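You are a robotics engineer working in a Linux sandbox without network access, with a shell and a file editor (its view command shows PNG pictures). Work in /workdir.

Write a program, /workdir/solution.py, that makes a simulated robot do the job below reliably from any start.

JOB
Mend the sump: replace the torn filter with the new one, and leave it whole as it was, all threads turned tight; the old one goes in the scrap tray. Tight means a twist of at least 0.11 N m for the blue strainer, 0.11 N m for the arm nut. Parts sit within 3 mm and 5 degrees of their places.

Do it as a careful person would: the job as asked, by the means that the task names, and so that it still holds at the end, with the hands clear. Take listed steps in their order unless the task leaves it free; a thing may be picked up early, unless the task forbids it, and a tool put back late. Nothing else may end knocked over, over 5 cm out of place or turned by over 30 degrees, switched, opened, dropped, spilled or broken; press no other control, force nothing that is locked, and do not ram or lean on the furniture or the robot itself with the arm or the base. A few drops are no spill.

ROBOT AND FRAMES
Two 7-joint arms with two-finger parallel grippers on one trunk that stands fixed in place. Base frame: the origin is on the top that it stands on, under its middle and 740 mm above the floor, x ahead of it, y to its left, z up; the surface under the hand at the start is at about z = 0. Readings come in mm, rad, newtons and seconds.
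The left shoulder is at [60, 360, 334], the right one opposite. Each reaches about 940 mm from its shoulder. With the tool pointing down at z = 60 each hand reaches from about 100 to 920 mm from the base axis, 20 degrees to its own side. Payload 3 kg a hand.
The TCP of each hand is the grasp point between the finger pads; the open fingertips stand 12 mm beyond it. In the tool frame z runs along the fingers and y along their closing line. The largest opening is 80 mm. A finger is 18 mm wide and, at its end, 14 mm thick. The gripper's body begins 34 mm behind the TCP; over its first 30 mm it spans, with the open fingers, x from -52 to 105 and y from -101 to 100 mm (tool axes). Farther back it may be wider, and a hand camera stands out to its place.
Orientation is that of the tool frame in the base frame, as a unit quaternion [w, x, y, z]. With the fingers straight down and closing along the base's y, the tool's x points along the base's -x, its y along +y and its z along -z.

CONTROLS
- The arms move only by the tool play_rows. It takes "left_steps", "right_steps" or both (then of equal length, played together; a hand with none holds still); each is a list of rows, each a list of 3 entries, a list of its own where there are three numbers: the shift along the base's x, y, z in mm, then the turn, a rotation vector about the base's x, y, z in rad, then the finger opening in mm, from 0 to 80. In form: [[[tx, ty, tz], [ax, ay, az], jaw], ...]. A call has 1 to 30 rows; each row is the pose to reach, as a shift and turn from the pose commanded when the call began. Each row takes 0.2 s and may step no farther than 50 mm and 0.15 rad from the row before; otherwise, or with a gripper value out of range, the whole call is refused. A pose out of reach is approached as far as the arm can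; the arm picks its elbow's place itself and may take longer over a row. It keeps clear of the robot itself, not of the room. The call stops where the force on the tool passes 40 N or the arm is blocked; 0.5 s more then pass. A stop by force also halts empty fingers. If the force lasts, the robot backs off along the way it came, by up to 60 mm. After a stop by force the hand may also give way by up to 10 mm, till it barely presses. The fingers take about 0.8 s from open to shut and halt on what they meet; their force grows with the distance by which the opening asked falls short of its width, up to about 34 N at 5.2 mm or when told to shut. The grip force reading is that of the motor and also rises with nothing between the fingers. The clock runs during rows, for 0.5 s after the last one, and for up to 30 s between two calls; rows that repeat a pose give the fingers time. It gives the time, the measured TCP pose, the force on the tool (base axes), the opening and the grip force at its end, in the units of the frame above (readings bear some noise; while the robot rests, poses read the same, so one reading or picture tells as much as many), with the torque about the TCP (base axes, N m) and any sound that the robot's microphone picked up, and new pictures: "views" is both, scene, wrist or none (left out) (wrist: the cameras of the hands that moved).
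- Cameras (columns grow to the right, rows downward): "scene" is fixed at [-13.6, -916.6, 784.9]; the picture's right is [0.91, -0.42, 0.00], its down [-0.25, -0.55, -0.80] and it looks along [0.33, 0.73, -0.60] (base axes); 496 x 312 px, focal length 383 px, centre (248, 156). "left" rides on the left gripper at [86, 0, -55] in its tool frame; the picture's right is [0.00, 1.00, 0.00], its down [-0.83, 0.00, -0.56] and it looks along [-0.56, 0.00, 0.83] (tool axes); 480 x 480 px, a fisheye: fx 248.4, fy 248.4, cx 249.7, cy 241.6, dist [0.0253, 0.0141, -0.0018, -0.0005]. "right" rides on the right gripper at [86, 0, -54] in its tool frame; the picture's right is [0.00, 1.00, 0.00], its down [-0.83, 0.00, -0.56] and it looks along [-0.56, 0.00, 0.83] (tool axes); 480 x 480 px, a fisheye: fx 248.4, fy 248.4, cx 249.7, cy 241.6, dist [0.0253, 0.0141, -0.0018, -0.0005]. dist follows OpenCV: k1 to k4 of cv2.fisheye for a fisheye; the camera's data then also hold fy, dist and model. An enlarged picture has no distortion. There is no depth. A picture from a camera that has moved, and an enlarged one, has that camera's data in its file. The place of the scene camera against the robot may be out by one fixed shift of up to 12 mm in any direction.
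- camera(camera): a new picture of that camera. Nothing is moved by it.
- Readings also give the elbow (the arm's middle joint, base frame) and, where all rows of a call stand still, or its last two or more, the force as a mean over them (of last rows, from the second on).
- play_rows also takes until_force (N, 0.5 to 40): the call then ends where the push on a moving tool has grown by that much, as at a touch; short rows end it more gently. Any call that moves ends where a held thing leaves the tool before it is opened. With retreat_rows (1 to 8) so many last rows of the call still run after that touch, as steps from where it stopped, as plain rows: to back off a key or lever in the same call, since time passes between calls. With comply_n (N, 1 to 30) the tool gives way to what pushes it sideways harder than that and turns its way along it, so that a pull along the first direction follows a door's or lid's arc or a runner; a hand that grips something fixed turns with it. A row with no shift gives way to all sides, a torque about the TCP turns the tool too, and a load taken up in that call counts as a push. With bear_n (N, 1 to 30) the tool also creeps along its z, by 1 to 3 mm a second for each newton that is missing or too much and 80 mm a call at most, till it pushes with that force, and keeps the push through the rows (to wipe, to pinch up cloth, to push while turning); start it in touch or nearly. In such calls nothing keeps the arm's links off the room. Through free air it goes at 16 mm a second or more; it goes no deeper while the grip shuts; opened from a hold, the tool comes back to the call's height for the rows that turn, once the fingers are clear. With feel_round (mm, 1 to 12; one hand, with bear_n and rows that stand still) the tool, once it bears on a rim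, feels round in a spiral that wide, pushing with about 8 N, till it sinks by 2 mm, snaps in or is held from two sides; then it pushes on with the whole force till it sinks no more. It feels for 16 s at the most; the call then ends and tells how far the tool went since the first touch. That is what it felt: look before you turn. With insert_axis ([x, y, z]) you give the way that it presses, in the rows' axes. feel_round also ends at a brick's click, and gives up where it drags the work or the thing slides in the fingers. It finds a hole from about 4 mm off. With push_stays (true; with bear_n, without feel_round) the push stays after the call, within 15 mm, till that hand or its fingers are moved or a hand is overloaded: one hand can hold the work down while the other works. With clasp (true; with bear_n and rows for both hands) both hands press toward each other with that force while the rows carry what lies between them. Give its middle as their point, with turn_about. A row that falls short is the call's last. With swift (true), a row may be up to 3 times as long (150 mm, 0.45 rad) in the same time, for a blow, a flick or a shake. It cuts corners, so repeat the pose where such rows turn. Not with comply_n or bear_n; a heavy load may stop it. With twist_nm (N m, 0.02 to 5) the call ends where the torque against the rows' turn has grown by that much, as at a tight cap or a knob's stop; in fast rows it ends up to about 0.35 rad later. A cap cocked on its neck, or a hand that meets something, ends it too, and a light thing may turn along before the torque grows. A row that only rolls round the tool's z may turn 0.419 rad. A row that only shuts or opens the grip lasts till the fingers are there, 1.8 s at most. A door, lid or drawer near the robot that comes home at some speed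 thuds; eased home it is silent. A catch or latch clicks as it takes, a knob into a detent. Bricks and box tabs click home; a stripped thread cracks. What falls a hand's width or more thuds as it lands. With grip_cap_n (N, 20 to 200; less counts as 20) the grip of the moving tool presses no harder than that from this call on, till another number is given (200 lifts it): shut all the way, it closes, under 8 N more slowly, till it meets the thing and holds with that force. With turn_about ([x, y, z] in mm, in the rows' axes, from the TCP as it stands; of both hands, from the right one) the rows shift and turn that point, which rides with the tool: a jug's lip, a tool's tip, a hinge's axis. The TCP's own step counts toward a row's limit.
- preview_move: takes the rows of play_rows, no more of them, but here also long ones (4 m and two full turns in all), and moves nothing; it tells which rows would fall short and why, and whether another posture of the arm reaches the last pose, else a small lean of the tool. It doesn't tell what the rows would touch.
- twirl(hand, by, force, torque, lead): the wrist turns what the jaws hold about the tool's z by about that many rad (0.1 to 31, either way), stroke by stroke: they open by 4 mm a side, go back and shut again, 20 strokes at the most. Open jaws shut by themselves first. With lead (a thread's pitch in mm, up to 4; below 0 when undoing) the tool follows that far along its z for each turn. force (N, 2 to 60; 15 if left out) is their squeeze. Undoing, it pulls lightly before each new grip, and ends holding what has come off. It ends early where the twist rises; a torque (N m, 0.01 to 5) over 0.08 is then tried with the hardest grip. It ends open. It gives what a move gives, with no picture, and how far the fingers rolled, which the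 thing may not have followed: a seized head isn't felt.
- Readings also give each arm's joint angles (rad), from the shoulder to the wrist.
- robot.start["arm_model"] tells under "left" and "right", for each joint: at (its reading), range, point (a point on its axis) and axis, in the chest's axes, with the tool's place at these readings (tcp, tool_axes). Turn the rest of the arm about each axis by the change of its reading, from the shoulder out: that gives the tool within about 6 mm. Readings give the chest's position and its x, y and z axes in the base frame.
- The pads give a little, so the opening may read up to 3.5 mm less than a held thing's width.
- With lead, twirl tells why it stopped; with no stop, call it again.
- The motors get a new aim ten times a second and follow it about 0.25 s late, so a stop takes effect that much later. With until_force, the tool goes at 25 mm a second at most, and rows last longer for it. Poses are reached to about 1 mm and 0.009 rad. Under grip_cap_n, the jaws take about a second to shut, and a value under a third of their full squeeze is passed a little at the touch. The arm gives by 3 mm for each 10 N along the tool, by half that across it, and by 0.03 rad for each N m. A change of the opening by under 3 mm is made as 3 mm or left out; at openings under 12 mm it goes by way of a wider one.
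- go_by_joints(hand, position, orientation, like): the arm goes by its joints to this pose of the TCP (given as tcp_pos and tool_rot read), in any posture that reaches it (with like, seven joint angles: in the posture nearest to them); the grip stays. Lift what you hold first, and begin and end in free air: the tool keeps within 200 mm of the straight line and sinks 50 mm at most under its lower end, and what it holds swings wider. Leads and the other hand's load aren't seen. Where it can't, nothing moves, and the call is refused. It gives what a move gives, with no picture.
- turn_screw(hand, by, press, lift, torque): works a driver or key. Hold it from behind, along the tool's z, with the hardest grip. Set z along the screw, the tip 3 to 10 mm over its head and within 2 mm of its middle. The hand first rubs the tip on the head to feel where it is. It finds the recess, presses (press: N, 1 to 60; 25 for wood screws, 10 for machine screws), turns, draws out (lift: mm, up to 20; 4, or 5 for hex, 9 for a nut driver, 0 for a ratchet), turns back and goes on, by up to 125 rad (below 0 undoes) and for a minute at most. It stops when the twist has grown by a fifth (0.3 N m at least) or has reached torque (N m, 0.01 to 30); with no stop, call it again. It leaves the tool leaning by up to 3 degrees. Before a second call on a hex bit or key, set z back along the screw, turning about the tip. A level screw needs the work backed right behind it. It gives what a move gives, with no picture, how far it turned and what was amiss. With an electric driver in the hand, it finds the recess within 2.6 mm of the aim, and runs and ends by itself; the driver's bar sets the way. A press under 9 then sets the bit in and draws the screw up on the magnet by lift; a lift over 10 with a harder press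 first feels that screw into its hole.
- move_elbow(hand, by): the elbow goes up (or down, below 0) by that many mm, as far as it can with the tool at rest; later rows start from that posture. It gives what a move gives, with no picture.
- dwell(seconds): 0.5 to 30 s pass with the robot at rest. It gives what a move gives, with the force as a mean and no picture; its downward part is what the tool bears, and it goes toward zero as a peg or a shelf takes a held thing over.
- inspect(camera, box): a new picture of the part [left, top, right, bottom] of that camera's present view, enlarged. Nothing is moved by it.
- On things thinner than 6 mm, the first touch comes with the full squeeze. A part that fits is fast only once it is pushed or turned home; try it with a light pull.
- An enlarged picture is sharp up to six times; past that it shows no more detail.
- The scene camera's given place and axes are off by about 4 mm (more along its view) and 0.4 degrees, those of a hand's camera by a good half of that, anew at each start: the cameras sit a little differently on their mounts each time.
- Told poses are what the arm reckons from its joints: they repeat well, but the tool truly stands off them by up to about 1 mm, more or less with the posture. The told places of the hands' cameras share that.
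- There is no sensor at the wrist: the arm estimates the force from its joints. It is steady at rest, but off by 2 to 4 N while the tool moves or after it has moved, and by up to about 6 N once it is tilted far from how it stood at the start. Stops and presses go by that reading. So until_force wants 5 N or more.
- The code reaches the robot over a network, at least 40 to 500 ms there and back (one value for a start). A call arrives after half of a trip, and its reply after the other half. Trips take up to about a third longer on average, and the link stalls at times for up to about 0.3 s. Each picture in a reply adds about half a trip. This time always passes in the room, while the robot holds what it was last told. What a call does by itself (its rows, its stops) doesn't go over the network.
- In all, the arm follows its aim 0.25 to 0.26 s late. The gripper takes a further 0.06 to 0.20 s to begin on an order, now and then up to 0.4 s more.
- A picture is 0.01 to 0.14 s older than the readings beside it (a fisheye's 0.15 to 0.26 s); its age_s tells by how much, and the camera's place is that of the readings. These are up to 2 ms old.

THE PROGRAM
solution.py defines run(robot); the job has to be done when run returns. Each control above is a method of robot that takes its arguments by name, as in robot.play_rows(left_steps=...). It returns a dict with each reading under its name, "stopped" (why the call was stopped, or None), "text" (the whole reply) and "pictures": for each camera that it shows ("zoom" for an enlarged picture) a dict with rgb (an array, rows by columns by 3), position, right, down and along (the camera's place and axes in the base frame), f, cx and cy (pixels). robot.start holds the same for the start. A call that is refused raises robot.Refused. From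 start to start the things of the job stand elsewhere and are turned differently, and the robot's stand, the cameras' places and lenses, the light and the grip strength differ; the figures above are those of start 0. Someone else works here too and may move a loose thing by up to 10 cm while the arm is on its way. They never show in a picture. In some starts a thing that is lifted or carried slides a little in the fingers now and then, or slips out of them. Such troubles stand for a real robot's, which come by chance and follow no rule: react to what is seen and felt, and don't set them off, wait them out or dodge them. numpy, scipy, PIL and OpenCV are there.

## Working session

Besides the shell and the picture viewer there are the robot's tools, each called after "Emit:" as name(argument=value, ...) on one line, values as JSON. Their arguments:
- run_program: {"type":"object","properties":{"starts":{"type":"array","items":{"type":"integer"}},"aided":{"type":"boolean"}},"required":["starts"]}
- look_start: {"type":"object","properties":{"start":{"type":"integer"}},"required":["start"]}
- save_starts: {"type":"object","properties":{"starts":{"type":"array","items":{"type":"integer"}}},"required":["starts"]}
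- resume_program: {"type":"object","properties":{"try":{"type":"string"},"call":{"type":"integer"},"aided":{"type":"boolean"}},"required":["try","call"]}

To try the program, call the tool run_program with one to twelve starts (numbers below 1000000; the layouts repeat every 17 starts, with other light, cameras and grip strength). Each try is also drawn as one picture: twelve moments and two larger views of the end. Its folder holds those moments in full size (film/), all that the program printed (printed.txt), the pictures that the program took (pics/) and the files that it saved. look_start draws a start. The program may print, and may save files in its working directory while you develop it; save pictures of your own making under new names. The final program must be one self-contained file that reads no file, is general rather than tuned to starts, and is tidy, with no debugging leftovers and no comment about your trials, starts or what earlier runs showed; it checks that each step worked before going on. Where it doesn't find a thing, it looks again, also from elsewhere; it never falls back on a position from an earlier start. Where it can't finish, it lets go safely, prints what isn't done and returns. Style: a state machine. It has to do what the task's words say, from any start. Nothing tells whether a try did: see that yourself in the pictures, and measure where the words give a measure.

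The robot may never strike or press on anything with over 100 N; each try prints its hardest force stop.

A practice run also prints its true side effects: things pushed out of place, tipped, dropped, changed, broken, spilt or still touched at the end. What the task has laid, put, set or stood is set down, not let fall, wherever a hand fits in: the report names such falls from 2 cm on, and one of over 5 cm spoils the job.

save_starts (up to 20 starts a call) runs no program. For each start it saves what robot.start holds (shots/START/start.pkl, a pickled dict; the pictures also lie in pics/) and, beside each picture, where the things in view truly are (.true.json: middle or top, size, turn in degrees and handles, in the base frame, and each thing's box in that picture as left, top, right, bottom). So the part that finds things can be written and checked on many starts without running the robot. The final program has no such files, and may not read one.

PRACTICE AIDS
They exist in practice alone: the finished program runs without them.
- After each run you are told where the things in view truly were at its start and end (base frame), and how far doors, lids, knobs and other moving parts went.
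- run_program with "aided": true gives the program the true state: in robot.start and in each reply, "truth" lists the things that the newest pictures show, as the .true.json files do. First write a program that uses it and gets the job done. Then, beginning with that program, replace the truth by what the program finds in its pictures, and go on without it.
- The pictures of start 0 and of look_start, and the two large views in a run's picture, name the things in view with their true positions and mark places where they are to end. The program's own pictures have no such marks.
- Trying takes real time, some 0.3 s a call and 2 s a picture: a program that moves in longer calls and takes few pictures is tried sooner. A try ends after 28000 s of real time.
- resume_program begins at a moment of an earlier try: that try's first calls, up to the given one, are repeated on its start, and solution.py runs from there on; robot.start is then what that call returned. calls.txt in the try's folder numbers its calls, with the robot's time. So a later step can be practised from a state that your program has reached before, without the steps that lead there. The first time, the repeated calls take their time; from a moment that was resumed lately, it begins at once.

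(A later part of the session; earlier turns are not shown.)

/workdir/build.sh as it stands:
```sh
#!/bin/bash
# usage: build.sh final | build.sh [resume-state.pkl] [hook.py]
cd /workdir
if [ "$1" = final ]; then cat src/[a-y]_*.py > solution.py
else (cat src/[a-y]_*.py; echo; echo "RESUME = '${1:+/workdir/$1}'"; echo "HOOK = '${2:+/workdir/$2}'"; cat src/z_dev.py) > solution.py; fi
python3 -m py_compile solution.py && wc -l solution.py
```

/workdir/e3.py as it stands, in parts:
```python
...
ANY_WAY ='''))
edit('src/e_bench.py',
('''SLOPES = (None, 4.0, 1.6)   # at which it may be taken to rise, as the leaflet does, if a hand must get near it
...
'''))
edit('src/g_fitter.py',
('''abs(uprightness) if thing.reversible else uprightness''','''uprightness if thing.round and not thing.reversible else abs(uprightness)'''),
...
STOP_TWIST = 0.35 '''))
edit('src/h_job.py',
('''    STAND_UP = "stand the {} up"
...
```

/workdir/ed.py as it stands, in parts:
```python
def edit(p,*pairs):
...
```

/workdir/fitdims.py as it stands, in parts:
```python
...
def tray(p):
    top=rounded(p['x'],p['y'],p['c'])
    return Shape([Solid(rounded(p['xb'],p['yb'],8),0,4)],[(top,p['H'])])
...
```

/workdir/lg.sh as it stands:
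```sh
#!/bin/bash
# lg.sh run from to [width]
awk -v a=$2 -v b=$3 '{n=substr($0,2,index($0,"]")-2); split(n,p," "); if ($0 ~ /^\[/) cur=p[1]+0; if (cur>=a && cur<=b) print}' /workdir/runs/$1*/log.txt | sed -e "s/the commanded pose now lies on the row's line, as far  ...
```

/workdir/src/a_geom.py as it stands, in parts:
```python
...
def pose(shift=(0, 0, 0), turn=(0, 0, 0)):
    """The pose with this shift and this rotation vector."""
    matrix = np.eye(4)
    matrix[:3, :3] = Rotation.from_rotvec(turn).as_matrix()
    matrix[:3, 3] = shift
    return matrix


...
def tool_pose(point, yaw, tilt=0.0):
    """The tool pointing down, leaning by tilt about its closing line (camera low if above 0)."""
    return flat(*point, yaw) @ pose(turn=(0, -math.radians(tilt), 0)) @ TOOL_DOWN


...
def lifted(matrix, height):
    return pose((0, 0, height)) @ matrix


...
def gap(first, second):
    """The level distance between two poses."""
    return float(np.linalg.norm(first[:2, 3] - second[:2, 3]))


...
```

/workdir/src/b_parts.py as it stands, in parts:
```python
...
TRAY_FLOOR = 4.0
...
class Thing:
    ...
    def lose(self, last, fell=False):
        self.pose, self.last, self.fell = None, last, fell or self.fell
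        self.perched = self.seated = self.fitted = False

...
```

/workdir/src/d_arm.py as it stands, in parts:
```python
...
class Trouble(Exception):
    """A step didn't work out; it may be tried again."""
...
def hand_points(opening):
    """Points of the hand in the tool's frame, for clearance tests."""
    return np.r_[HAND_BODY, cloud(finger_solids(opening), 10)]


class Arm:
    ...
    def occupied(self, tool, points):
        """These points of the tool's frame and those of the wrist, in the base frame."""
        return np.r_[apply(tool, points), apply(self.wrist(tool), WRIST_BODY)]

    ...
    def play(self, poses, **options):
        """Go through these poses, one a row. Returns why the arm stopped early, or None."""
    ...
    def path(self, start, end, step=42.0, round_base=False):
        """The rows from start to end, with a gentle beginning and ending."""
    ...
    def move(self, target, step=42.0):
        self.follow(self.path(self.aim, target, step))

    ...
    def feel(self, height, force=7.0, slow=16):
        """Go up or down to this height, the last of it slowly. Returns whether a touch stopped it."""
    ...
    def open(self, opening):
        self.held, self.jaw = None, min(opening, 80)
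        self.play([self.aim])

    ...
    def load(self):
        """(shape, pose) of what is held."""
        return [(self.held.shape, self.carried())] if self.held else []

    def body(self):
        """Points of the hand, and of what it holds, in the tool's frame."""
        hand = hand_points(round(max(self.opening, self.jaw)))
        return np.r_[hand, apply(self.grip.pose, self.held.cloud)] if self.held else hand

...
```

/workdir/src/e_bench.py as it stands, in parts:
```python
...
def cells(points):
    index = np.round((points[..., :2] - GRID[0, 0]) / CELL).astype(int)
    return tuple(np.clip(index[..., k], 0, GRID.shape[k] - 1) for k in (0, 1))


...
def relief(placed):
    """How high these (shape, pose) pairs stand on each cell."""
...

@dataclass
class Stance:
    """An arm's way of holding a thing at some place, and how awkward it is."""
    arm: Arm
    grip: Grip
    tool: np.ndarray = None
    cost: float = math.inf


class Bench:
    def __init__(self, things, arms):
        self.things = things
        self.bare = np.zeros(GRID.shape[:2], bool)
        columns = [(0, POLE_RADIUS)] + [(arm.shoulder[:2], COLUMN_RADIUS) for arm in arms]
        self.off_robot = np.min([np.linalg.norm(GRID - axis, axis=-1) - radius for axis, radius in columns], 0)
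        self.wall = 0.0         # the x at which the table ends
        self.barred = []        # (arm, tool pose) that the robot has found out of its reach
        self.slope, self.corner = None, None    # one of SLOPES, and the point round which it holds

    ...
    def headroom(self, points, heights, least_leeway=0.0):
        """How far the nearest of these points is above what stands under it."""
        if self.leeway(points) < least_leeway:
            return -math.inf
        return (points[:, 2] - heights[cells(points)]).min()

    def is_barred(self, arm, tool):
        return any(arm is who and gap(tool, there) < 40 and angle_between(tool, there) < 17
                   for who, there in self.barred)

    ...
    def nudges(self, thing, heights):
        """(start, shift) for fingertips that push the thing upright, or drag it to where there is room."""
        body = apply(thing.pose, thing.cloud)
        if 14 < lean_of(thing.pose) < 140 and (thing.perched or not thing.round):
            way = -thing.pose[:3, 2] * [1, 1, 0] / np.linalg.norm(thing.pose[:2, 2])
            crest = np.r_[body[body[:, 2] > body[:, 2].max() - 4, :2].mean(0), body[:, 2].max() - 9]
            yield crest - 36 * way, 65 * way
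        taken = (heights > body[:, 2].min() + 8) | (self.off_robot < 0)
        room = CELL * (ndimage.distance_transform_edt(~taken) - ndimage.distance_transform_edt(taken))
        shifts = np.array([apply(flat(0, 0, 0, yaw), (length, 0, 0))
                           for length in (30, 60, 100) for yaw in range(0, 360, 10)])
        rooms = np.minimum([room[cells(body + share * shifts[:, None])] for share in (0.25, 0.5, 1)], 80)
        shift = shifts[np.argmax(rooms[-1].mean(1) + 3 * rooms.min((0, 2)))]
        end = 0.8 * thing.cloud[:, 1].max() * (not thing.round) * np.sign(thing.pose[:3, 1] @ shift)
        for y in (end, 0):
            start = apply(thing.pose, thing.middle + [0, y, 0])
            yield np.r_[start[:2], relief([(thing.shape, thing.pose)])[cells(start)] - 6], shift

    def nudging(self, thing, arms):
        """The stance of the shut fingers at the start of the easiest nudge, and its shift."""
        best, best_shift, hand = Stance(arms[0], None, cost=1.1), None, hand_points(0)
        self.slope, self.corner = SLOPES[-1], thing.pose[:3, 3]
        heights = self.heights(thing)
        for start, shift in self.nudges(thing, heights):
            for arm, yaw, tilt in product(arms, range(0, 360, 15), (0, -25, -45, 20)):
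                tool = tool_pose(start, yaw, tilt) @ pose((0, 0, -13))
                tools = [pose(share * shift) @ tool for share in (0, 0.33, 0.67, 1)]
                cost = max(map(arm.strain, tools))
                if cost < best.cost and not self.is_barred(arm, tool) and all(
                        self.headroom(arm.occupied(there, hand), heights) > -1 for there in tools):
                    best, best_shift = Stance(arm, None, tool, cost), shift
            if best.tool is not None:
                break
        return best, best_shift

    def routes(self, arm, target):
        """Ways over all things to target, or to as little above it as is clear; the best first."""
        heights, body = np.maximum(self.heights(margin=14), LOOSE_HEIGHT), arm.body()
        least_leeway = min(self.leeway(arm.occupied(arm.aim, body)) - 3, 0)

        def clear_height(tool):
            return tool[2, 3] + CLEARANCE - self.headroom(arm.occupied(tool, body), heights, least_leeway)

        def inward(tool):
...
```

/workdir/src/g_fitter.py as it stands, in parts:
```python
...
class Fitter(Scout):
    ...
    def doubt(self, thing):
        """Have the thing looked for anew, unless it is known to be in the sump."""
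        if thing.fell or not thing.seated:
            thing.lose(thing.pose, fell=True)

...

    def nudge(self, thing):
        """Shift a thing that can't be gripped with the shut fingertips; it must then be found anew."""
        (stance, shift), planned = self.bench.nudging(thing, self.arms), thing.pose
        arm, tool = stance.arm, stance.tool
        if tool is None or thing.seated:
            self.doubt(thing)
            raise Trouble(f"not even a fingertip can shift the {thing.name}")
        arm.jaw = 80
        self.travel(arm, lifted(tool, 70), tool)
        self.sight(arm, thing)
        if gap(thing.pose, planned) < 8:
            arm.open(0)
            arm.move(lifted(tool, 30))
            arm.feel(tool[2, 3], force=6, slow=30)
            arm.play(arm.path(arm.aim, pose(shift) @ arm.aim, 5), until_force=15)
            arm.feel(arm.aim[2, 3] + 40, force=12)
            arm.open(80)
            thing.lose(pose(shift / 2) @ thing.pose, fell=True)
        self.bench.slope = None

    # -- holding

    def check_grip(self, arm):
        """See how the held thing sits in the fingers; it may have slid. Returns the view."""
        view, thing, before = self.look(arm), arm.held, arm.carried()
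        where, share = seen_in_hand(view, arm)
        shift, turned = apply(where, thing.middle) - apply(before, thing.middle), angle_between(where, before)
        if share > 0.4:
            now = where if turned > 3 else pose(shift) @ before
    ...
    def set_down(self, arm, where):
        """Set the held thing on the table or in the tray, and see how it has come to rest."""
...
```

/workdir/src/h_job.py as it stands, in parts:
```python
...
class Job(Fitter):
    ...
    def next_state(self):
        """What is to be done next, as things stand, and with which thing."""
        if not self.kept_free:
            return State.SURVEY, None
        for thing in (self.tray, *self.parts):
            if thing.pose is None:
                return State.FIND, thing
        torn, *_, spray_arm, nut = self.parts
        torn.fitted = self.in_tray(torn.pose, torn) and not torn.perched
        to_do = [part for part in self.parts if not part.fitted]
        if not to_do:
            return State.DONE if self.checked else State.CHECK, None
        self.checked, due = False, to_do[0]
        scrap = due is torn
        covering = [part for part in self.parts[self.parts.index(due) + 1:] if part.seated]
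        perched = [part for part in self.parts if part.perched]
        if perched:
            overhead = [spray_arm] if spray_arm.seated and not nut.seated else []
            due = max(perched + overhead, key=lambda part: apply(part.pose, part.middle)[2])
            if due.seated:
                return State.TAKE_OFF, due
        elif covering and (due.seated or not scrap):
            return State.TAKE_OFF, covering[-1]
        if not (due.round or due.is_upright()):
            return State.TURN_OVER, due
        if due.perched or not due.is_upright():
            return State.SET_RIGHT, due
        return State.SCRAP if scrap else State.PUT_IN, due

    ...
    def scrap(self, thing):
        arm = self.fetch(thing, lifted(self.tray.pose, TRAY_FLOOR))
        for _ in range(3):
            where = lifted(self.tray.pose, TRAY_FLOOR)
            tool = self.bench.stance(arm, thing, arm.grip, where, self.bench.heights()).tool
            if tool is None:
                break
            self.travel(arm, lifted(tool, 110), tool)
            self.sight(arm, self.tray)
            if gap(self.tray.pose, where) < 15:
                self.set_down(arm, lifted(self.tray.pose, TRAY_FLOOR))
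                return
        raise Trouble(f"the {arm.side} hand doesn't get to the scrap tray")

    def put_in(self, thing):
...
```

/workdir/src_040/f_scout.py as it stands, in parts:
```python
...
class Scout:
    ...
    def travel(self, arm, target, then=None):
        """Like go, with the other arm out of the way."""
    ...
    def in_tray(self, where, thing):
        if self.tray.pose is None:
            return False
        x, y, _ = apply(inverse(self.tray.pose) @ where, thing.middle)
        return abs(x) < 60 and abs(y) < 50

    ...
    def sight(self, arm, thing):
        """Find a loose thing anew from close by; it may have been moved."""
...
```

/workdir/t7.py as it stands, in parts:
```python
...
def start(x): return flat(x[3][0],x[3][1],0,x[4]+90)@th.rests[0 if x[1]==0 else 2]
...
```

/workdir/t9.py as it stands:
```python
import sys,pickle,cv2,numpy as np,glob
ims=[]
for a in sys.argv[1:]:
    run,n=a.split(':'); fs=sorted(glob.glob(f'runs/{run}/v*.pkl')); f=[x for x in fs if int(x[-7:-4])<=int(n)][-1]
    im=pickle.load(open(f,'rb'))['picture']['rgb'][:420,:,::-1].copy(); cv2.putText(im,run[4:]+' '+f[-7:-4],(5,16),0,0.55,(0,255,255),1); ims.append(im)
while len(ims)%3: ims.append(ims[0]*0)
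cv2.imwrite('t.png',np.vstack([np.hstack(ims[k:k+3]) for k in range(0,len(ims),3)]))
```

```bash
cd /workdir && ./lg.sh 042_start91 261 335 200 | sed 's/ J \[[^]]*\]//' | grep -vE "locate|photo" | head -70
```

```text
[261 450.5] examine [torn filter:(336.9 -8.7 39.7 y-175.7 l46.2),(335.8 -9.4 41.9 y158.9 l45.2)] -> True 19.5s TRUE [317.0,-9.0,61.0] y-23.0 t46 [20.0,103.0]
[261 450.5] STATE SET_RIGHT torn filter
[261 450.5] PRINT Trouble: no hand can get at the torn filter.
[261 450.5] STATE NUDGE torn filter
[263 471.8] follow l 14 (275.4 -7.6 169.9 y-105.0 l0.2) F [-0.05,-0.69,1.35] Tz -0.11 o 79.7 
[264 471.8] confirm [.,torn filter:(337.1 -10.1 38.8 y-176.2 l46.1)] -> True 0.0s TRUE [317.0,-9.0,61.0] y-23.0 t46 [20.0,103.0]
[264 471.8] sight [left,torn filter:(337.1 -10.1 38.8 y-176.2 l46.1)] -> None 0.1s TRUE [317.0,-9.0,61.0] y-23.0 t46 [20.0,103.0]
[265 473.6] open l 1 (275.4 -7.5 169.8 y-105.0 l0.2) F [-0.14,-0.64,1.33] Tz -0.1 o 0.0 
[266 474.6] follow l 2 (274.6 -7.6 129.9 y-105.0 l0.2) F [0.4,0.8,0.3] Tz 0.01 o 0.0 
[267 478.2] feel l 15 {uf: 6} (275.6 -7.3 99.6 y-105.0 l0.2) F [-0.2,-1.4,1.7] Tz -0.04 o 0.0 
[268 481.6] nudge l 14 {uf: 15} (340.5 -6.6 99.3 y-105.0 l0.3) F [-0.3,-0.6,-0.2] Tz -0.14 o 0.0 
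[269 484.8] feel l 13 {uf: 12} (340.5 -7.1 139.7 y-105.0 l0.2) F [0.8,-0.4,-0.3] Tz -0.19 o 0.0 
[270 486.4] open l 1 (340.4 -7.0 140.0 y-105.0 l0.2) F [0.49,-0.5,-0.17] Tz -0.14 o 79.7 
[270 486.4] STATE FIND torn filter
[272 488.5] follow l 6 (369.0 -10.3 250.1 y-94.9 l0.1) F [-0.45,-0.08,1.41] Tz -0.17 o 79.7 
[275 494.3] follow l 19 (369.6 -10.3 249.9 y-5.0 l0.2) F [0.27,0.21,0.67] Tz -0.1 o 79.7 
[278 501.9] follow l 30 (369.4 -9.9 250.4 y174.8 l0.1) F [0.1,0.18,0.56] Tz -0.14 o 79.7 
[279 501.9] examine [torn filter:(338.2 -6.0 49.0 y-113.6 l0.4),(369.6 -9.9 38.8 y-176.2 l46.1)] -> True 23.2s TRUE [338.0,-7.0,79.0] y-15.0 t0 [50.0,107.0]
[279 501.9] STATE SET_RIGHT torn filter
[279 501.9] plan [torn filter:(338.2 -6.0 49.0 y-113.6 l0.4),None,False] -> [<left (338.0 -6.3 101.0 y-97.8 l0.4) 0.00>,None] 0.1s
[281 528.0] follow l 20 (337.8 -6.9 210.6 y-97.9 l0.3) F [0.02,1.65,2.17] Tz -0.11 o 67.7 
[282 528.0] confirm [.,torn filter:(337.9 -5.0 49.4 y-113.6 l0.7)] -> True 0.0s TRUE [338.0,-7.0,79.0] y-15.0 t0 [50.0,107.0]
[282 528.0] sight [left,torn filter:(337.9 -5.0 49.4 y-113.6 l0.7)] -> None 0.1s TRUE [338.0,-7.0,79.0] y-15.0 t0 [50.0,107.0]
[284 530.0] follow l 5 (337.7 -6.5 141.0 y-97.9 l0.3) F [0.78,0.91,1.77] Tz -0.2 o 67.7 
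[285 530.0] confirm [.,torn filter:(337.7 -5.7 49.5 y-113.5 l0.5)] -> True 0.0s TRUE [338.0,-7.0,79.0] y-15.0 t0 [50.0,107.0]
[285 530.0] sight [left,torn filter:(337.7 -5.7 49.5 y-113.5 l0.5)] -> None 0.1s TRUE [338.0,-7.0,79.0] y-15.0 t0 [50.0,107.0]
[286 531.3] follow l 2 (337.5 -6.4 126.9 y-97.9 l0.3) F [-0.8,1.3,1.3] Tz -0.12 o 67.7 
[287 533.8] feel l 10 {uf: 7.0} (337.4 -5.9 101.3 y-97.9 l0.3) F [0.5,-0.6,2.1] Tz -0.17 o 67.7 
[288 535.7] shut_on l 2 (337.4 -5.9 101.3 y-97.9 l0.3) F [0.53,-0.63,2.28] Tz -0.16 o 47.5 
[289 535.7] seen_in_hand [(337.3 -6.2 49.5 y-97.9 l0.3),0.83]
[290 540.8] feel l 21 {uf: 20} (337.5 -6.5 179.7 y-97.9 l0.3) F [-0.1,-0.8,-0.3] Tz -0.18 o 47.5 
[290 540.8] fetch [torn filter:None] -> left 0.6s
[290 540.8] spot [torn filter:None,(0.0 0.0 0.0 y-0.0 l0.0),[<left None inf>],[337.5 -5.9 179.5],[[ 510. -130. 0.]]] -> (350.0 -250.0 0.0 y-0.0 l0.0) 0.4s
[292 545.2] follow l 16 (350.1 -250.6 124.7 y-109.7 l0.2) F [0.07,0.57,0.44] Tz -0.04 o 47.5 
[293 545.2] seen_in_hand [(349.9 -251.6 72.7 y-109.7 l0.3),0.78]
[294 550.5] feel l 28 {uf: 7.0} (350.5 -250.7 51.5 y-109.7 l0.2) F [0.2,-1.6,1.1] Tz -0.06 o 47.5 ["row 21: FORCE; "]
[295 551.5] open l 1 (350.5 -250.7 51.4 y-109.7 l0.2) F [0.36,-1.7,0.9] Tz -0.06 o 60.7 
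[296 552.6] feel l 3 {uf: 5} (349.9 -250.3 47.1 y-109.7 l0.2) F [-0.1,-0.8,1.1] Tz -0.06 o 60.7 
[297 553.7] open l 1 (349.9 -250.3 47.2 y-109.7 l0.2) F [-0.07,-0.7,1.13] Tz -0.05 o 74.6 
[298 556.6] feel l 12 {uf: 12} (350.3 -250.2 79.9 y-109.7 l0.2) F [0.0,-0.6,0.6] Tz -0.21 o 74.6 
[300 558.4] follow l 5 (350.2 -250.1 111.7 y-109.7 l0.2) F [-0.16,-0.25,0.98] Tz -0.2 o 74.6 
[301 558.4] sight [left,torn filter:(350.5 -250.8 0.0 y133.3 l0.0)] -> None 0.5s TRUE [350.0,-252.0,29.0] y-27.0 t0 [0.0,57.0]
[301 558.4] set_down [left,(350.0 -250.0 0.0 y-0.0 l0.0)] -> None 0.9s
[301 558.4] STATE SCRAP torn filter
[301 558.4] plan [torn filter:(350.5 -250.8 0.0 y133.3 l0.0),(409.0 -382.9 4.0 y118.2 l0.0),False] -> [<right (350.5 -250.8 50.0 y65.6 l20.0) 0.34>,None] 0.1s
[303 565.2] follow l 26 (479.6 360.1 449.3 y-0.0 l0.3) F [0.56,-0.58,0.66] Tz -0.23 o 74.6 
[304 567.6] swing l 0 (424.5 569.0 449.7 y30.0 l0.2) F [-0.1,-0.8,0.5] Tz -0.11 o 74.6 
[305 571.7] swing r 0 (480.0 -359.6 449.8 y-0.2 l0.1) F [-0.1,0.4,0.4] Tz 0.01 o 76.6 
[307 575.0] follow r 12 (349.8 -250.7 159.8 y65.7 l20.2) F [-2.6,-0.62,-0.77] Tz 0.19 o 67.7 
[308 575.0] sight [right,torn filter:(350.6 -251.1 0.0 y-176.2 l0.0)] -> None 0.4s TRUE [350.0,-252.0,29.0] y-27.0 t0 [0.0,57.0]
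[310 577.4] follow r 5 (350.2 -250.9 89.9 y65.5 l20.2) F [-1.62,-0.92,-0.26] Tz 0.16 o 67.7 
[311 577.4] sight [right,torn filter:(350.5 -251.1 0.0 y70.7 l0.0)] -> None 0.4s TRUE [350.0,-252.0,29.0] y-27.0 t0 [0.0,57.0]
[312 578.9] follow r 2 (350.3 -251.4 77.5 y65.7 l20.2) F [-2.3,-1.0,1.0] Tz 0.24 o 67.7 
[313 581.7] feel r 11 {uf: 7.0} (350.6 -250.8 49.6 y65.5 l20.2) F [-1.8,-0.1,0.3] Tz 0.27 o 67.7 
[314 583.6] shut_on r 2 (350.7 -250.8 49.7 y65.6 l20.0) F [-1.94,-0.15,0.36] Tz 0.27 o 48.0 
[315 583.6] seen_in_hand [(350.4 -251.0 -0.4 y66.0 l0.2),0.85]
[316 585.9] feel r 7 {uf: 20} (350.5 -251.0 62.5 y65.6 l20.0) F [-1.1,-0.9,-0.2] Tz -0.17 o 48.0 
[316 585.9] fetch [torn filter:None,(409.0 -382.9 4.0 y118.2 l0.0)] -> right 1.6s
[318 588.3] follow r 11 (400.9 -351.8 155.8 y46.1 l19.8) F [-2.0,-1.0,-1.4] Tz -0.06 o 0.0 ['row 8: the held thing left the tool; the commanded pose is now the measu
[319 590.9] after_slip r 0 {'seconds': 2} (400.9 -351.8 155.7 y46.1 l19.8) F [-1.68,-1.91,-1.52] Tz -0.14 o 0.0 
[319 590.9] PRINT Trouble: the torn filter slipped in the right hand.
[319 590.9] STATE RECOVER 
[320 593.8] feel r 12 {uf: 12} (400.8 -352.0 187.4 y46.1 l19.8) F [-2.7,-1.5,-1.2] Tz -0.36 o 0.0 
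[320 593.8] STATE FIND torn filter
[322 595.9] follow r 6 (410.2 -351.3 250.0 y46.4 l0.1) F [-0.82,-0.22,0.53] Tz -0.16 o 0.0 
[323 595.9] examine [torn filter:(298.7 -238.4 24.1 y-36.8 l90.0),(401.0 -351.6 105.7 y46.1 l0.2)] -> True 0.4s TRUE [321.0,-256.0,24.0] y-128.0 t90 [-3.0,51.0]
[323 595.9] STATE SET_RIGHT torn filter
[323 595.9] plan [torn filter:(298.7 -238.4 24.1 y-36.8 l90.0),None,False] -> [<right (338.8 -268.5 28.4 y-36.8 l44.0) 0.74>,None] 0.1s
[325 600.2] follow r 15 (339.3 -269.1 138.2 y-36.8 l43.8) F [-1.11,-0.64,-1.43] Tz -0.11 o 67.9 
[326 600.2] sight [right,torn filter:(298.4 -237.1 24.1 y-37.7 l90.0)] -> None 0.4s TRUE [321.0,-256.0,24.0] y-128.0 t90 [-3.0,51.0]
```

```bash
cd /workdir && grep -E "STATE|PRINT|INJECTED" runs/041_start92/log.txt | cut -c1-120 | grep -vE "STATE (RECOVER|SURVEY)" | tr '\n' '|' | sed 's/STATE //g; s/PRINT Trouble: //g; s/  */ /g'; echo; ls runs/041_start92/ | grep -vE "pkl"; grep -l "INJECTED DROP torn" runs/*/log.txt; grep -A12 "INJECTED DROP torn" runs/041_start92/log.txt | grep -E "examine|INJ" | cut -c1-220; grep -rh -i "dropped" runs/*/*.txt runs/*/*.json 2>/dev/null | cut -c1-200 | head
```

```text
[ 37 66.9] TAKE_OFF arm nut|[140 272.7] TAKE_OFF spray arm|[157 310.6] TAKE_OFF blue strainer|[197 386.7] TAKE_OFF steel screen|[218 440.4] SCRAP torn filter|[257 532.3] INJECTED DROP torn filter (467.9 -445.9 123.9 y34.9 l0.3)|[259 537.4] the torn filter slipped in the right hand.|[260 540.8] FIND torn filter|[263 543.4] PUT_IN filter|[313 644.4] PUT_IN steel screen|[331 685.3] INJECTED DROP steel screen (394.3 -257.5 162.9 y-14.5 l0.1)|[333 690.3] the steel screen slipped in the right hand.|[334 693.6] FIND steel screen|[343 709.4] SET_RIGHT steel screen|[355 748.3] the steel screen slipped in the right hand.|[356 751.6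] FIND steel screen|[365 768.8] SET_RIGHT steel screen|[387 828.7] PUT_IN steel screen|[401 856.9] INJECTED DROP steel screen (396.3 -256.6 163.4 y-27.7 l0.1)|[403 862.3] the steel screen slipped in the right hand.|[404 865.7] FIND steel screen|[413 881.1] SET_RIGHT steel screen|[438 953.3] PUT_IN steel screen|[482 1035.0] PUT_IN blue strainer|[485 1039.3] the blue strainer doesn't lie as it seemed to.|[487 1045.4] SET_RIGHT blue strainer|[509 1087.7] PUT_IN blue strainer|[577 1224.5] PRINT The blue strainer is tight: it bore 0.47 N m.|[582 1231.4] PUT_IN spray arm|[606 1275.4] PUT_IN arm nut|[694 1484.5] PRINT The arm nut is tight: it bore 0.48 N m.|[699 1491.4] CHECK |[716 1528.2] PRINT The sump is mended.|
calls.txt
film
film.png
log.txt
pics
printed.txt
solution.py
runs/029_start47/log.txt
runs/029_start52/log.txt
runs/029_start53/log.txt
runs/029_start54/log.txt
runs/029_start56/log.txt
runs/029_start58/log.txt
runs/030_start2/log.txt
runs/030_start3/log.txt
runs/030_start9/log.txt
runs/033_start0/log.txt
runs/033_start3/log.txt
runs/033_start4/log.txt
runs/033_start8/log.txt
runs/041_start91/log.txt
runs/041_start92/log.txt
runs/041_start96/log.txt
[257  532.3] INJECTED DROP torn filter (467.9 -445.9 123.9 y34.9 l0.3)
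[263  543.4]   photo examine<find<work
[263  543.4]   examine [torn filter:(465.1 -504.7 28.1 y-37.2 l90.0), (467.9 -445.9 123.9 y34.9 l0.3)] -> True 0.5s TRUE [487.0, -522.0, 28.0] y54.0 t90 [-4.0, 60.0]
    raise Dropped(f"the {self.held.name} left the {self.side} hand")
<run_path>.Dropped: the blue strainer left the left hand
SURVEY@0 NUT_OFF@36 ARM_OFF@136 STRAINER_OUT@148 184 <run_path>.Dropped: the blue strainer left the left hand
    raise Dropped(f"the {self.held.name} left the {self.side} hand")
<run_path>.Dropped: the spray arm left the left hand
[352  594.5] PRINT 352 <run_path>.Dropped: the spray arm left the left hand
@352 ARM_ON: 352 <run_path>.Dropped: the spray arm left the left hand
    raise Dropped(f"the {self.held.name} left the {self.side} hand")
<run_path>.Dropped: the steel screen left the right hand
[183  286.2] PRINT 183 <run_path>.Dropped: the steel screen left the right hand
```

```bash
cd /workdir && cat > e1.py <<'E'
from ed import edit
edit('src/h_job.py',
('''        torn.fitted = self.in_tray(torn.pose, torn) and not torn.perched
''','''        torn.fitted = torn.fitted and self.in_tray(torn.pose, torn)
'''),
('''                self.set_down(arm, lifted(self.tray.pose, TRAY_FLOOR))
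                return
''','''                self.set_down(arm, lifted(self.tray.pose, TRAY_FLOOR))
                thing.fitted = True
                return
'''))
E
python3 e1.py && python3 -c "
import pickle
for r,n in (('97',456),('88',441),('88',443),('86',618),('90',139),('92',260),('96',274)):
    d=pickle.load(open(f'runs/041_start{r}/state{n}.pkl','rb'));print(r,n,d['state'],d['thing'])"; ./build.sh runs/041_start97/state456.pkl
```

```text
97 456 FIND spray arm
88 441 RECOVER None
88 443 FIND spray arm
86 618 FIND arm nut
90 139 FIND arm nut
92 260 FIND torn filter
96 274 FIND torn filter
2186 solution.py
```

Emit:
resume_program(try="041_start97", call=456, aided=true)

```text
start 97: the program ran to its end; ended at 1042 s after 128 calls; force stops 0; side effects: none; picture: runs/043_start97/film.png
truly, at the start (base frame, mm): filter middle [136.0, -113.0, 29.0], turned 167.0 degrees; steel screen middle [320.0, -50.0, 81.0], turned -90.0 degrees; spray arm middle [320.0, -95.0, 123.0], turned -90.0 degrees; blue strainer middle [320.0, -10.0, 72.0], turned -90.0 degrees; arm nut middle [320.0, -95.0, 146.0], turned -90.0 degrees; scrap tray top [256.0, -371.0, 4.0], turned -87.0 degrees; sump leaflet middle [548.0, 231.0, 133.0], turned -86.0 degrees; scrap tray middle [256.0, -371.0, 14.0], turned -87.0 degrees
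truly, at the end (base frame, mm): steel screen middle [321.0, -50.0, 81.0], turned -90.0 degrees; spray arm middle [439.0, 70.0, 11.0], turned -78.0 degrees; blue strainer middle [320.0, -10.0, 72.0], turned -8.0 degrees; arm nut middle [430.0, -250.0, 11.0], turned -133.0 degrees; torn filter middle [263.0, -372.0, 33.0], turned -167.0 degrees; scrap tray top [256.0, -371.0, 4.0], turned -87.0 degrees
@459 TURN_OVER spray arm: Trouble: no hand can get at the spray arm.
@475 TURN_OVER spray arm: Trouble: no hand can get at the spray arm.
@580 NUDGE spray arm: Giving up: can't find the spray arm.
@584 NUDGE spray arm: Not in place: spray arm, arm nut
```

```bash
cd /workdir && ./lg.sh 043_start97 459 500 200 | sed 's/ J \[[^]]*\]//' | grep -vE "locate|photo" | head -50; python3 t9.py 043_start97:462 043_start97:471 043_start97:478
```

```text
[459 779.1] examine [spray arm:(442.3 72.7 21.5 y-171.7 l180.0),(441.9 73.5 21.5 y-171.5 l180.0)] -> True 0.4s TRUE [441.0,72.0,11.0] y-82.0 t180 [0.0,22.0]
[459 779.1] STATE TURN_OVER spray arm
[459 779.1] PRINT Trouble: no hand can get at the spray arm.
[459 779.1] STATE NUDGE spray arm
[461 783.6] follow r 15 (479.3 -359.8 449.7 y0.3 l0.1) F [0.62,-0.96,-0.14] Tz 0.04 o 0.0 
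[462 787.9] swing r 0 (-118.0 -740.4 449.6 y-115.2 l0.2) F [1.2,-1.5,-0.4] Tz 0.02 o 0.0 
[463 789.7] swing l 0 (480.1 359.9 450.4 y-0.2 l0.3) F [-0.7,0.8,-0.2] Tz 0.06 o 59.5 
[465 796.5] follow l 30 (459.7 -46.5 98.5 y-164.9 l0.2) F [1.09,1.48,0.42] Tz 0.18 o 79.9 
[466 796.5] sight [left,spray arm:(441.1 72.8 21.5 y-171.5 l180.0)] -> None 0.5s TRUE [441.0,72.0,11.0] y-82.0 t180 [0.0,22.0]
[467 798.6] open l 1 (459.7 -46.2 97.9 y-164.9 l0.2) F [1.11,1.21,0.32] Tz -0.01 o 0.0 
[468 799.6] follow l 2 (459.4 -46.5 57.8 y-164.9 l0.2) F [0.1,0.1,1.0] Tz -0.03 o 0.0 
[469 803.2] feel l 15 {uf: 6} (459.6 -46.3 27.9 y-164.9 l0.2) F [-0.6,0.7,1.6] Tz 0.07 o 0.0 
[470 806.6] nudge l 14 {uf: 15} (469.7 -105.7 27.8 y-164.9 l0.1) F [0.0,1.4,0.4] Tz 0.05 o 0.0 
[471 809.8] feel l 13 {uf: 12} (469.9 -104.7 67.2 y-164.9 l0.2) F [0.0,0.2,-0.5] Tz -0.11 o 0.0 
[472 811.4] open l 1 (469.8 -104.6 67.7 y-164.9 l0.1) F [0.03,0.55,-0.1] Tz -0.07 o 79.9 
[472 811.4] STATE FIND spray arm
[474 816.6] follow l 22 (446.3 43.3 312.6 y-84.6 l0.2) F [-0.27,-1.31,1.39] Tz 0.0 o 79.9 
[475 816.6] examine [spray arm:(441.0 72.7 21.5 y-171.3 l180.0),(446.3 43.2 21.5 y-171.5 l180.0)] -> True 0.5s 
[475 816.6] STATE TURN_OVER spray arm
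[475 816.6] PRINT Trouble: no hand can get at the spray arm.
[475 816.6] STATE NUDGE spray arm
[477 820.8] follow l 14 (458.9 -46.2 98.2 y-164.8 l0.3) F [-0.63,-0.35,0.7] Tz 0.09 o 79.9 
[478 820.8] sight [left,spray arm:(441.2 72.3 21.5 y-171.1 l180.0)] -> None 0.6s 
[479 823.1] open l 1 (458.9 -46.2 98.2 y-164.8 l0.3) F [-0.65,-0.19,0.84] Tz 0.11 o 0.0 
[480 824.1] follow l 2 (459.3 -45.9 57.6 y-164.8 l0.3) F [-0.3,-0.6,1.3] Tz -0.01 o 0.0 
[481 827.7] feel l 15 {uf: 6} (459.1 -45.6 28.0 y-164.8 l0.3) F [-0.3,-0.1,2.5] Tz 0.12 o 0.0 
[482 832.7] nudge l 22 {uf: 15} (476.7 -144.7 28.0 y-164.8 l0.3) F [-0.1,0.8,-0.8] Tz -0.08 o 0.0 
[483 835.9] feel l 13 {uf: 12} (476.5 -143.9 67.7 y-164.8 l0.3) F [0.3,0.4,-1.5] Tz 0.01 o 0.0 
[484 837.5] open l 1 (476.5 -143.9 67.4 y-164.8 l0.3) F [0.3,0.3,-1.47] Tz 0.0 o 79.9 
[484 837.5] STATE FIND spray arm
[486 842.5] follow l 21 (450.2 23.3 313.2 y-86.1 l0.2) F [0.92,-1.05,-0.3] Tz 0.05 o 79.9 
[487 842.5] examine [spray arm:(441.3 71.8 21.5 y-171.1 l180.0),(449.9 23.1 21.5 y-171.1 l180.0)] -> True 0.5s 
[487 842.5] STATE TURN_OVER spray arm
[487 842.5] PRINT Trouble: no hand can get at the spray arm.
[487 842.5] STATE NUDGE spray arm
[489 846.6] follow l 13 (459.6 -46.4 97.5 y-164.9 l0.0) F [-0.02,-0.24,0.53] Tz 0.14 o 79.9 
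[490 846.6] sight [left,spray arm:(441.0 71.9 21.5 y-171.0 l180.0)] -> None 0.6s 
[491 849.0] open l 1 (459.7 -46.4 97.5 y-164.9 l0.0) F [-0.08,-0.35,0.53] Tz 0.14 o 0.0 
[492 850.0] follow l 2 (459.5 -46.8 58.4 y-164.9 l0.0) F [1.4,-0.3,0.3] Tz 0.01 o 0.0 
[493 853.6] feel l 15 {uf: 6} (459.8 -46.8 27.8 y-164.9 l0.1) F [0.5,0.2,1.6] Tz 0.06 o 0.0 
[494 858.6] nudge l 22 {uf: 15} (477.6 -145.5 27.6 y-164.9 l0.1) F [0.0,1.1,0.0] Tz -0.1 o 0.0 
[495 861.8] feel l 13 {uf: 12} (477.4 -145.5 68.3 y-164.9 l0.0) F [0.2,-0.2,-1.0] Tz -0.08 o 0.0 
[496 863.4] open l 1 (477.5 -145.5 68.1 y-164.9 l0.1) F [0.04,-0.13,-1.12] Tz -0.09 o 79.9 
[496 863.4] STATE FIND spray arm
[498 868.4] follow l 21 (449.1 22.9 312.4 y-86.0 l0.2) F [0.37,-0.65,0.4] Tz 0.15 o 79.9 
[499 868.4] examine [spray arm:(441.3 71.9 21.5 y-171.1 l180.0),(449.6 22.7 21.5 y-171.0 l180.0)] -> True 0.4s 
[499 868.4] STATE TURN_OVER spray arm
[499 868.4] PRINT Trouble: no hand can get at the spray arm.
[499 868.4] STATE NUDGE spray arm
```

View /workdir/t.png

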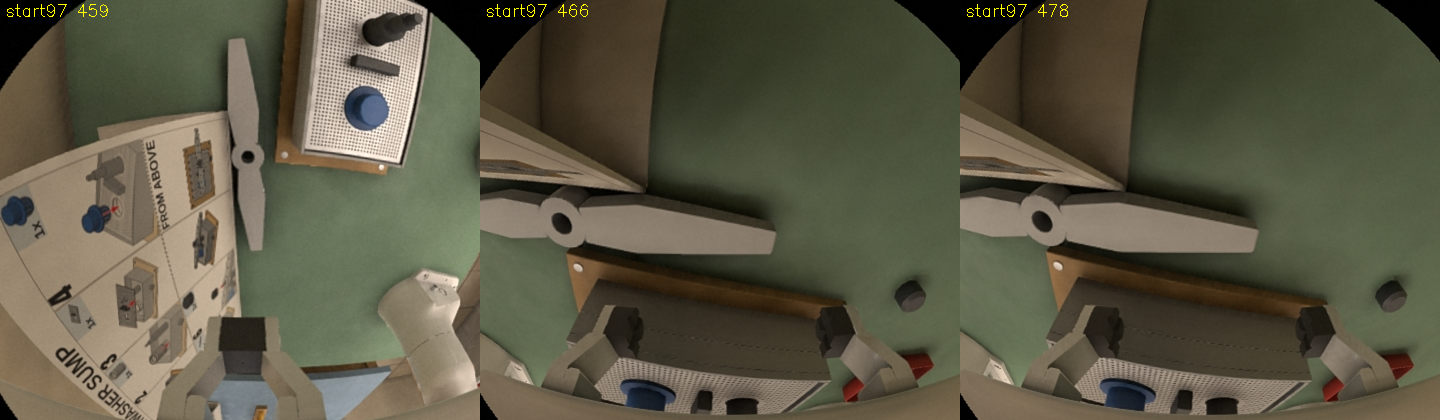

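```bash
cd /workdir && cat > e1.py <<'E'
from ed import edit
edit('src/e_bench.py',
('''class Bench:
''','''@dataclass
class Nudge:
    """A stroke of the shut fingertips."""
    start: np.ndarray
    shift: np.ndarray
    depth: float = 0.0          # how far below the start they may feel for something to bear on


class Bench:
'''),
('"""(start, shift) for fingertips that push the thing upright, or drag it to where there is room."""',
 '"""Nudges that push the thing upright, or drag it to where there is room; the best first."""'),
('yield crest - 36 * way, 65 * way','yield Nudge(crest - 36 * way, 65 * way)'),
('''            yield np.r_[start[:2], relief([(thing.shape, thing.pose)])[cells(start)] - 6], shift
''','''            start[2] = relief([(thing.shape, thing.pose)])[cells(start)] - 4
            yield Nudge(start, shift, min(start[2] - body[:, 2].min() - 2, 20))
'''),
(('''    def nudging(''','''    def routes('''),'''    def nudge_stance(self, arms, nudge, heights):
        """The easiest stance in which to begin the nudge."""
        best, hand = Stance(arms[0], None, cost=1.1), hand_points(0)
        for arm, yaw, tilt in product(arms, range(0, 360, 15), (0, -25, -45, 20)):
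            tool = tool_pose(nudge.start, yaw, tilt) @ pose((0, 0, -13))
            tools = [pose(share * nudge.shift) @ tool for share in np.linspace(0, 1, 4)]
            cost = max(map(arm.strain, tools))
            if cost < best.cost and not self.is_barred(arm, tool) and all(
                    self.headroom(arm.occupied(there, hand), heights) > -1 for there in tools):
                best = Stance(arm, None, tool, cost)
        return best

'''))
edit('src/g_fitter.py',
(('''    def nudge(self''','''    # -- holding'''),'''    def nudge(self, thing):
        """Shift a thing that can't be gripped with the shut fingertips; it must then be found anew."""
        heights, planned = self.bench.heights(thing), thing.pose
        for nudge in () if thing.seated else self.bench.nudges(thing, heights):
            stance = self.bench.nudge_stance(self.arms, nudge, heights)
            if stance.tool is not None:
                break
        else:
            self.doubt(thing)
            raise Trouble(f"not even a fingertip can shift the {thing.name}")
        arm, tool = stance.arm, stance.tool
        arm.jaw = 80
        self.travel(arm, lifted(tool, 70), tool)
        self.sight(arm, thing)
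        if gap(thing.pose, planned) < 8:
            arm.open(0)
            arm.move(lifted(tool, 25))
            arm.feel(tool[2, 3] - nudge.depth, force=6, slow=40)
            arm.play(arm.path(arm.aim, pose(nudge.shift) @ arm.aim, 5), until_force=15)
            arm.feel(arm.aim[2, 3] + 40, force=12)
            arm.open(80)
            thing.lose(pose(nudge.shift / 2) @ thing.pose, fell=True)
        self.bench.slope = None

'''))
E
python3 e1.py && ./build.sh runs/041_start97/state456.pkl
```

```text
2194 solution.py
```

Emit:
resume_program(try="041_start97", call=456, aided=true)

```text
start 97: the program ran to its end; ended at 1052 s after 128 calls; force stops 0; side effects: none; picture: runs/044_start97/film.png
truly, at the start (base frame, mm): filter middle [136.0, -113.0, 29.0], turned 167.0 degrees; steel screen middle [320.0, -50.0, 81.0], turned -90.0 degrees; spray arm middle [320.0, -95.0, 123.0], turned -90.0 degrees; blue strainer middle [320.0, -10.0, 72.0], turned -90.0 degrees; arm nut middle [320.0, -95.0, 146.0], turned -90.0 degrees; scrap tray top [256.0, -371.0, 4.0], turned -87.0 degrees; sump leaflet middle [548.0, 231.0, 133.0], turned -86.0 degrees; scrap tray middle [256.0, -371.0, 14.0], turned -87.0 degrees
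truly, at the end (base frame, mm): steel screen middle [321.0, -50.0, 81.0], turned -90.0 degrees; spray arm middle [444.0, 57.0, 11.0], turned -79.0 degrees; blue strainer middle [320.0, -10.0, 72.0], turned -8.0 degrees; arm nut middle [430.0, -250.0, 11.0], turned -133.0 degrees; torn filter middle [263.0, -372.0, 33.0], turned -167.0 degrees; scrap tray top [256.0, -371.0, 4.0], turned -87.0 degrees
@459 TURN_OVER spray arm: Trouble: no hand can get at the spray arm.
@475 TURN_OVER spray arm: Trouble: no hand can get at the spray arm.
@580 NUDGE spray arm: Giving up: can't find the spray arm.
@584 NUDGE spray arm: Not in place: spray arm, arm nut
```

```bash
cd /workdir && ./lg.sh 044_start97 459 530 200 | sed 's/ J \[[^]]*\]//' | grep -E "feel|nudge|examine" | head -24
```

```text
[459 779.1] photo examine<find<work
[459 779.1] examine [spray arm:(442.2 72.8 21.5 y-171.6 l180.0),(441.9 73.5 21.5 y-171.5 l180.0)] -> True 0.5s TRUE [441.0,72.0,11.0] y-82.0 t180 [0.0,22.0]
[466 796.6] photo sight<nudge<work
[469 804.2] feel l 20 {uf: 6} (459.8 -46.4 27.8 y-164.9 l0.3) F [0.4,-0.5,2.0] Tz 0.15 o 0.0 ["row 16: FORCE; "]
[470 807.6] nudge l 14 {uf: 15} (470.0 -104.6 27.2 y-164.9 l0.3) F [0.3,0.1,-0.3] Tz 0.07 o 0.0 
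[471 810.8] feel l 13 {uf: 12} (469.9 -105.2 67.7 y-164.9 l0.3) F [-0.1,-0.3,-1.0] Tz -0.03 o 0.0 
[475 817.4] photo examine<find<work
[475 817.4] examine [spray arm:(441.4 71.9 21.5 y-171.6 l180.0),(446.3 43.2 21.5 y-171.5 l180.0)] -> True 0.5s TRUE [442.0,71.0,11.0] y-82.0 t180 [0.0,22.0]
[478 821.7] photo sight<nudge<work
[481 829.2] feel l 21 {uf: 6} (458.6 -47.4 27.9 y-165.1 l0.0) F [0.0,0.5,1.6] Tz 0.14 o 0.0 ["row 16: FORCE; "]
[482 834.2] nudge l 22 {uf: 15} (475.9 -144.9 28.0 y-165.1 l0.0) F [-0.8,0.8,-0.3] Tz -0.06 o 0.0 
[483 837.4] feel l 13 {uf: 12} (476.3 -145.4 67.8 y-165.1 l0.1) F [-0.1,0.2,-0.5] Tz -0.17 o 0.0 
[487 843.8] photo examine<find<work
[487 843.8] examine [spray arm:(441.4 72.0 21.5 y-171.4 l180.0),(450.0 22.6 21.5 y-171.4 l180.0)] -> True 0.5s TRUE [442.0,71.0,11.0] y-82.0 t180 [0.0,22.0]
[490 847.9] photo sight<nudge<work
[493 855.4] feel l 20 {uf: 6} (459.5 -47.2 28.1 y-164.8 l0.0) F [0.4,-0.8,1.4] Tz -0.03 o 0.0 ["row 16: FORCE; "]
[494 860.4] nudge l 22 {uf: 15} (476.5 -145.1 28.2 y-164.9 l0.1) F [-0.6,0.6,-0.2] Tz 0.09 o 0.0 
[495 863.6] feel l 13 {uf: 12} (476.3 -144.9 67.7 y-164.9 l0.1) F [-1.4,-0.6,-1.6] Tz -0.03 o 0.0 
[499 870.2] photo examine<find<work
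[499 870.2] examine [spray arm:(441.8 71.1 21.5 y-171.7 l180.0),(450.1 22.3 21.5 y-171.4 l180.0)] -> True 0.7s 
[502 874.5] photo sight<nudge<work
[505 882.2] feel l 20 {uf: 6} (458.8 -48.1 27.8 y-164.8 l0.2) F [-0.1,-0.2,0.6] Tz 0.09 o 0.0 ["row 16: FORCE; "]
[506 885.6] nudge l 14 {uf: 15} (469.4 -106.9 27.5 y-164.8 l0.2) F [-1.1,0.7,0.1] Tz -0.06 o 0.0 
[507 888.8] feel l 13 {uf: 12} (469.2 -106.3 67.6 y-164.8 l0.2) F [0.1,-0.2,-1.8] Tz -0.07 o 0.0 
```

```bash
cd /workdir && cat > e1.py <<'E'
from ed import edit
edit('src/g_fitter.py',
('''            arm.feel(tool[2, 3] - nudge.depth, force=6, slow=40)
            arm.play(arm.path(arm.aim, pose(nudge.shift) @ arm.aim, 5), until_force=15)
''','''            touched = arm.feel(tool[2, 3] - nudge.depth, force=6, slow=40)
            start = lifted(arm.aim, -2.5 * touched)     # the arm's give makes that a push of some 8 N
            arm.play([start] * 2 + arm.path(start, pose(nudge.shift) @ start, 5), until_force=20)
'''))
E
python3 e1.py && ./build.sh runs/041_start97/state456.pkl
```

```text
2195 solution.py
```

Emit:
resume_program(try="041_start97", call=456, aided=true)

```text
start 97: the program ran to its end; ended at 1189 s after 206 calls; force stops 0; side effects: none; picture: runs/045_start97/film.png
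truly, at the start (base frame, mm): filter middle [136.0, -113.0, 29.0], turned 167.0 degrees; steel screen middle [320.0, -50.0, 81.0], turned -90.0 degrees; spray arm middle [320.0, -95.0, 123.0], turned -90.0 degrees; blue strainer middle [320.0, -10.0, 72.0], turned -90.0 degrees; arm nut middle [320.0, -95.0, 146.0], turned -90.0 degrees; scrap tray top [256.0, -371.0, 4.0], turned -87.0 degrees; sump leaflet middle [548.0, 231.0, 133.0], turned -86.0 degrees; scrap tray middle [256.0, -371.0, 14.0], turned -87.0 degrees
truly, at the end (base frame, mm): steel screen middle [321.0, -50.0, 81.0], turned -90.0 degrees; spray arm middle [320.0, -94.0, 123.0], turned 90.0 degrees; blue strainer middle [320.0, -10.0, 72.0], turned -8.0 degrees; arm nut middle [320.0, -95.0, 146.0], turned 15.0 degrees; torn filter middle [263.0, -372.0, 33.0], turned -167.0 degrees; scrap tray top [256.0, -371.0, 4.0], turned -87.0 degrees; sump leaflet middle [549.0, 231.0, 133.0], turned -85.0 degrees
@459 TURN_OVER spray arm: Trouble: no hand can get at the spray arm.
@475 TURN_OVER spray arm: Trouble: no hand can get at the spray arm.
@644 PUT_IN arm nut: The arm nut is tight: it bore 0.78 N m.
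@662 CHECK : The sump is mended.
```

```bash
cd /workdir && ./build.sh runs/041_start88/state443.pkl
```

```text
2195 solution.py
```

Emit:
resume_program(try="041_start88", call=443, aided=true)

```text
start 88: the program ran to its end; ended at 876 s after 77 calls; force stops 1, the hardest at 40 N; side effects: none; picture: runs/046_start88/film.png
truly, at the start (base frame, mm): filter middle [245.0, -350.0, 29.0], turned 87.0 degrees; steel screen middle [370.0, -150.0, 81.0], turned -90.0 degrees; spray arm middle [370.0, -195.0, 123.0], turned -90.0 degrees; blue strainer middle [370.0, -110.0, 72.0], turned -90.0 degrees; arm nut middle [370.0, -195.0, 146.0], turned -90.0 degrees; scrap tray top [523.0, -362.0, 4.0], turned -125.0 degrees; scrap tray middle [523.0, -362.0, 14.0], turned -125.0 degrees; sump leaflet middle [586.0, 138.0, 133.0], turned -90.0 degrees
truly, at the end (base frame, mm): steel screen middle [371.0, -149.0, 81.0], turned -90.0 degrees; spray arm middle [268.0, -168.0, 20.0], turned -91.0 degrees; blue strainer middle [370.0, -110.0, 72.0], turned 139.0 degrees; arm nut middle [325.0, -72.0, 88.0], turned -74.0 degrees; torn filter middle [522.0, -364.0, 33.0], turned -158.0 degrees; scrap tray top [523.0, -362.0, 4.0], turned -125.0 degrees
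@446 TURN_OVER spray arm: Trouble: no hand can get at the spray arm.
@462 TURN_OVER spray arm: Trouble: no hand can get at the spray arm.
@490 NUDGE spray arm: Trouble: not even a fingertip can shift the spray arm.
@493 NUDGE spray arm: Trouble: not even a fingertip can shift the spray arm.
@517 RECOVER : Giving up: can't find the spray arm.
@520 RECOVER : Not in place: spray arm, arm nut
```

```bash
cd /workdir; ./lg.sh 046_start88 446 495 210 | sed 's/ J \[[^]]*\]//' | grep -E "feel|nudge|examine|stop|row" | head -30; python3 t9.py 046_start88:452 046_start88:474 046_start88:490
```

```text
[446 735.9] photo examine<find<work
[446 735.9] examine [spray arm:(142.9 -186.9 20.6 y-171.7 l90.0),(143.4 -185.7 20.6 y-171.7 l90.0)] -> True 0.6s TRUE [131.0,-189.0,20.0] y-81.0 t90 [0.0,40.0]
[453 751.4] photo sight<nudge<work
[456 758.7] feel r 13 {uf: 6} (103.9 -187.7 42.5 y45.1 l45.1) F [-1.7,-1.7,0.9] Tz -0.11 o 0.0 ["row 13: FORCE; "]
[457 762.7] nudge r 17 {uf: 20} (168.2 -176.9 42.1 y45.1 l44.9) F [-3.0,-0.7,10.3] Tz -0.15 o 0.0 
[458 765.8] feel r 13 {uf: 12} (168.0 -178.1 79.8 y45.0 l45.0) F [-2.2,-2.4,0.4] Tz -0.19 o 0.0 
[462 770.9] photo examine<find<work
[462 770.9] examine [spray arm:(207.5 -176.9 20.6 y-171.6 l90.0),(174.1 -181.5 20.6 y-171.0 l90.0)] -> True 0.8s TRUE [196.0,-179.0,20.0] y-81.0 t90 [0.0,40.0]
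[469 787.4] photo sight<nudge<work
[472 794.2] feel l 13 {uf: 6} (162.5 -183.9 45.1 y-120.0 l0.0) F [-1.7,-0.8,-0.3] Tz -0.01 o 0.0 
[473 798.0] nudge l 16 {uf: 20} (226.3 -173.8 45.6 y-120.0 l0.0) F [-1.5,0.3,-0.7] Tz -0.04 o 0.0 
[474 801.1] feel l 13 {uf: 12} (226.3 -174.2 85.6 y-120.0 l0.1) F [0.3,1.3,-1.9] Tz -0.12 o 0.0 
[478 804.8] photo examine<find<work
[478 804.8] examine [spray arm:(264.7 -169.6 20.6 y-169.4 l90.0),(241.1 -174.2 20.6 y-171.8 l90.0)] -> True 0.5s TRUE [253.0,-170.0,20.0] y-79.0 t90 [0.0,40.0]
[481 809.7] photo sight<nudge<work
[484 816.7] feel l 13 {uf: 6} (219.5 -178.4 45.3 y-0.1 l0.1) F [-1.3,0.2,-0.3] Tz 0.05 o 0.0 
[485 820.0] nudge l 17 {uf: 20} (253.3 -170.8 45.0 y-0.1 l0.3) F [-3.0,1.0,1.7] Tz -0.08 o 0.0 ["row 14: FORCE; "]
[486 823.2] feel l 13 {uf: 12} (253.8 -171.2 85.5 y-0.1 l0.1) F [-1.1,2.0,-0.6] Tz -0.17 o 0.0 
[490 828.8] photo examine<find<work
[490 828.8] examine [spray arm:(263.1 -170.0 20.6 y-1.1 l90.0),(294.4 -162.6 20.6 y-169.5 l90.0)] -> True 0.6s TRUE [268.0,-168.0,20.0] y-91.0 t90 [0.0,40.0]
[493 830.9] photo examine<find<work
[493 830.9] examine [spray arm:(263.0 -168.6 20.6 y-1.1 l90.0),(263.1 -170.0 20.6 y-1.1 l90.0)] -> True 0.5s TRUE [268.0,-168.0,20.0] y-91.0 t90 [0.0,40.0]
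```

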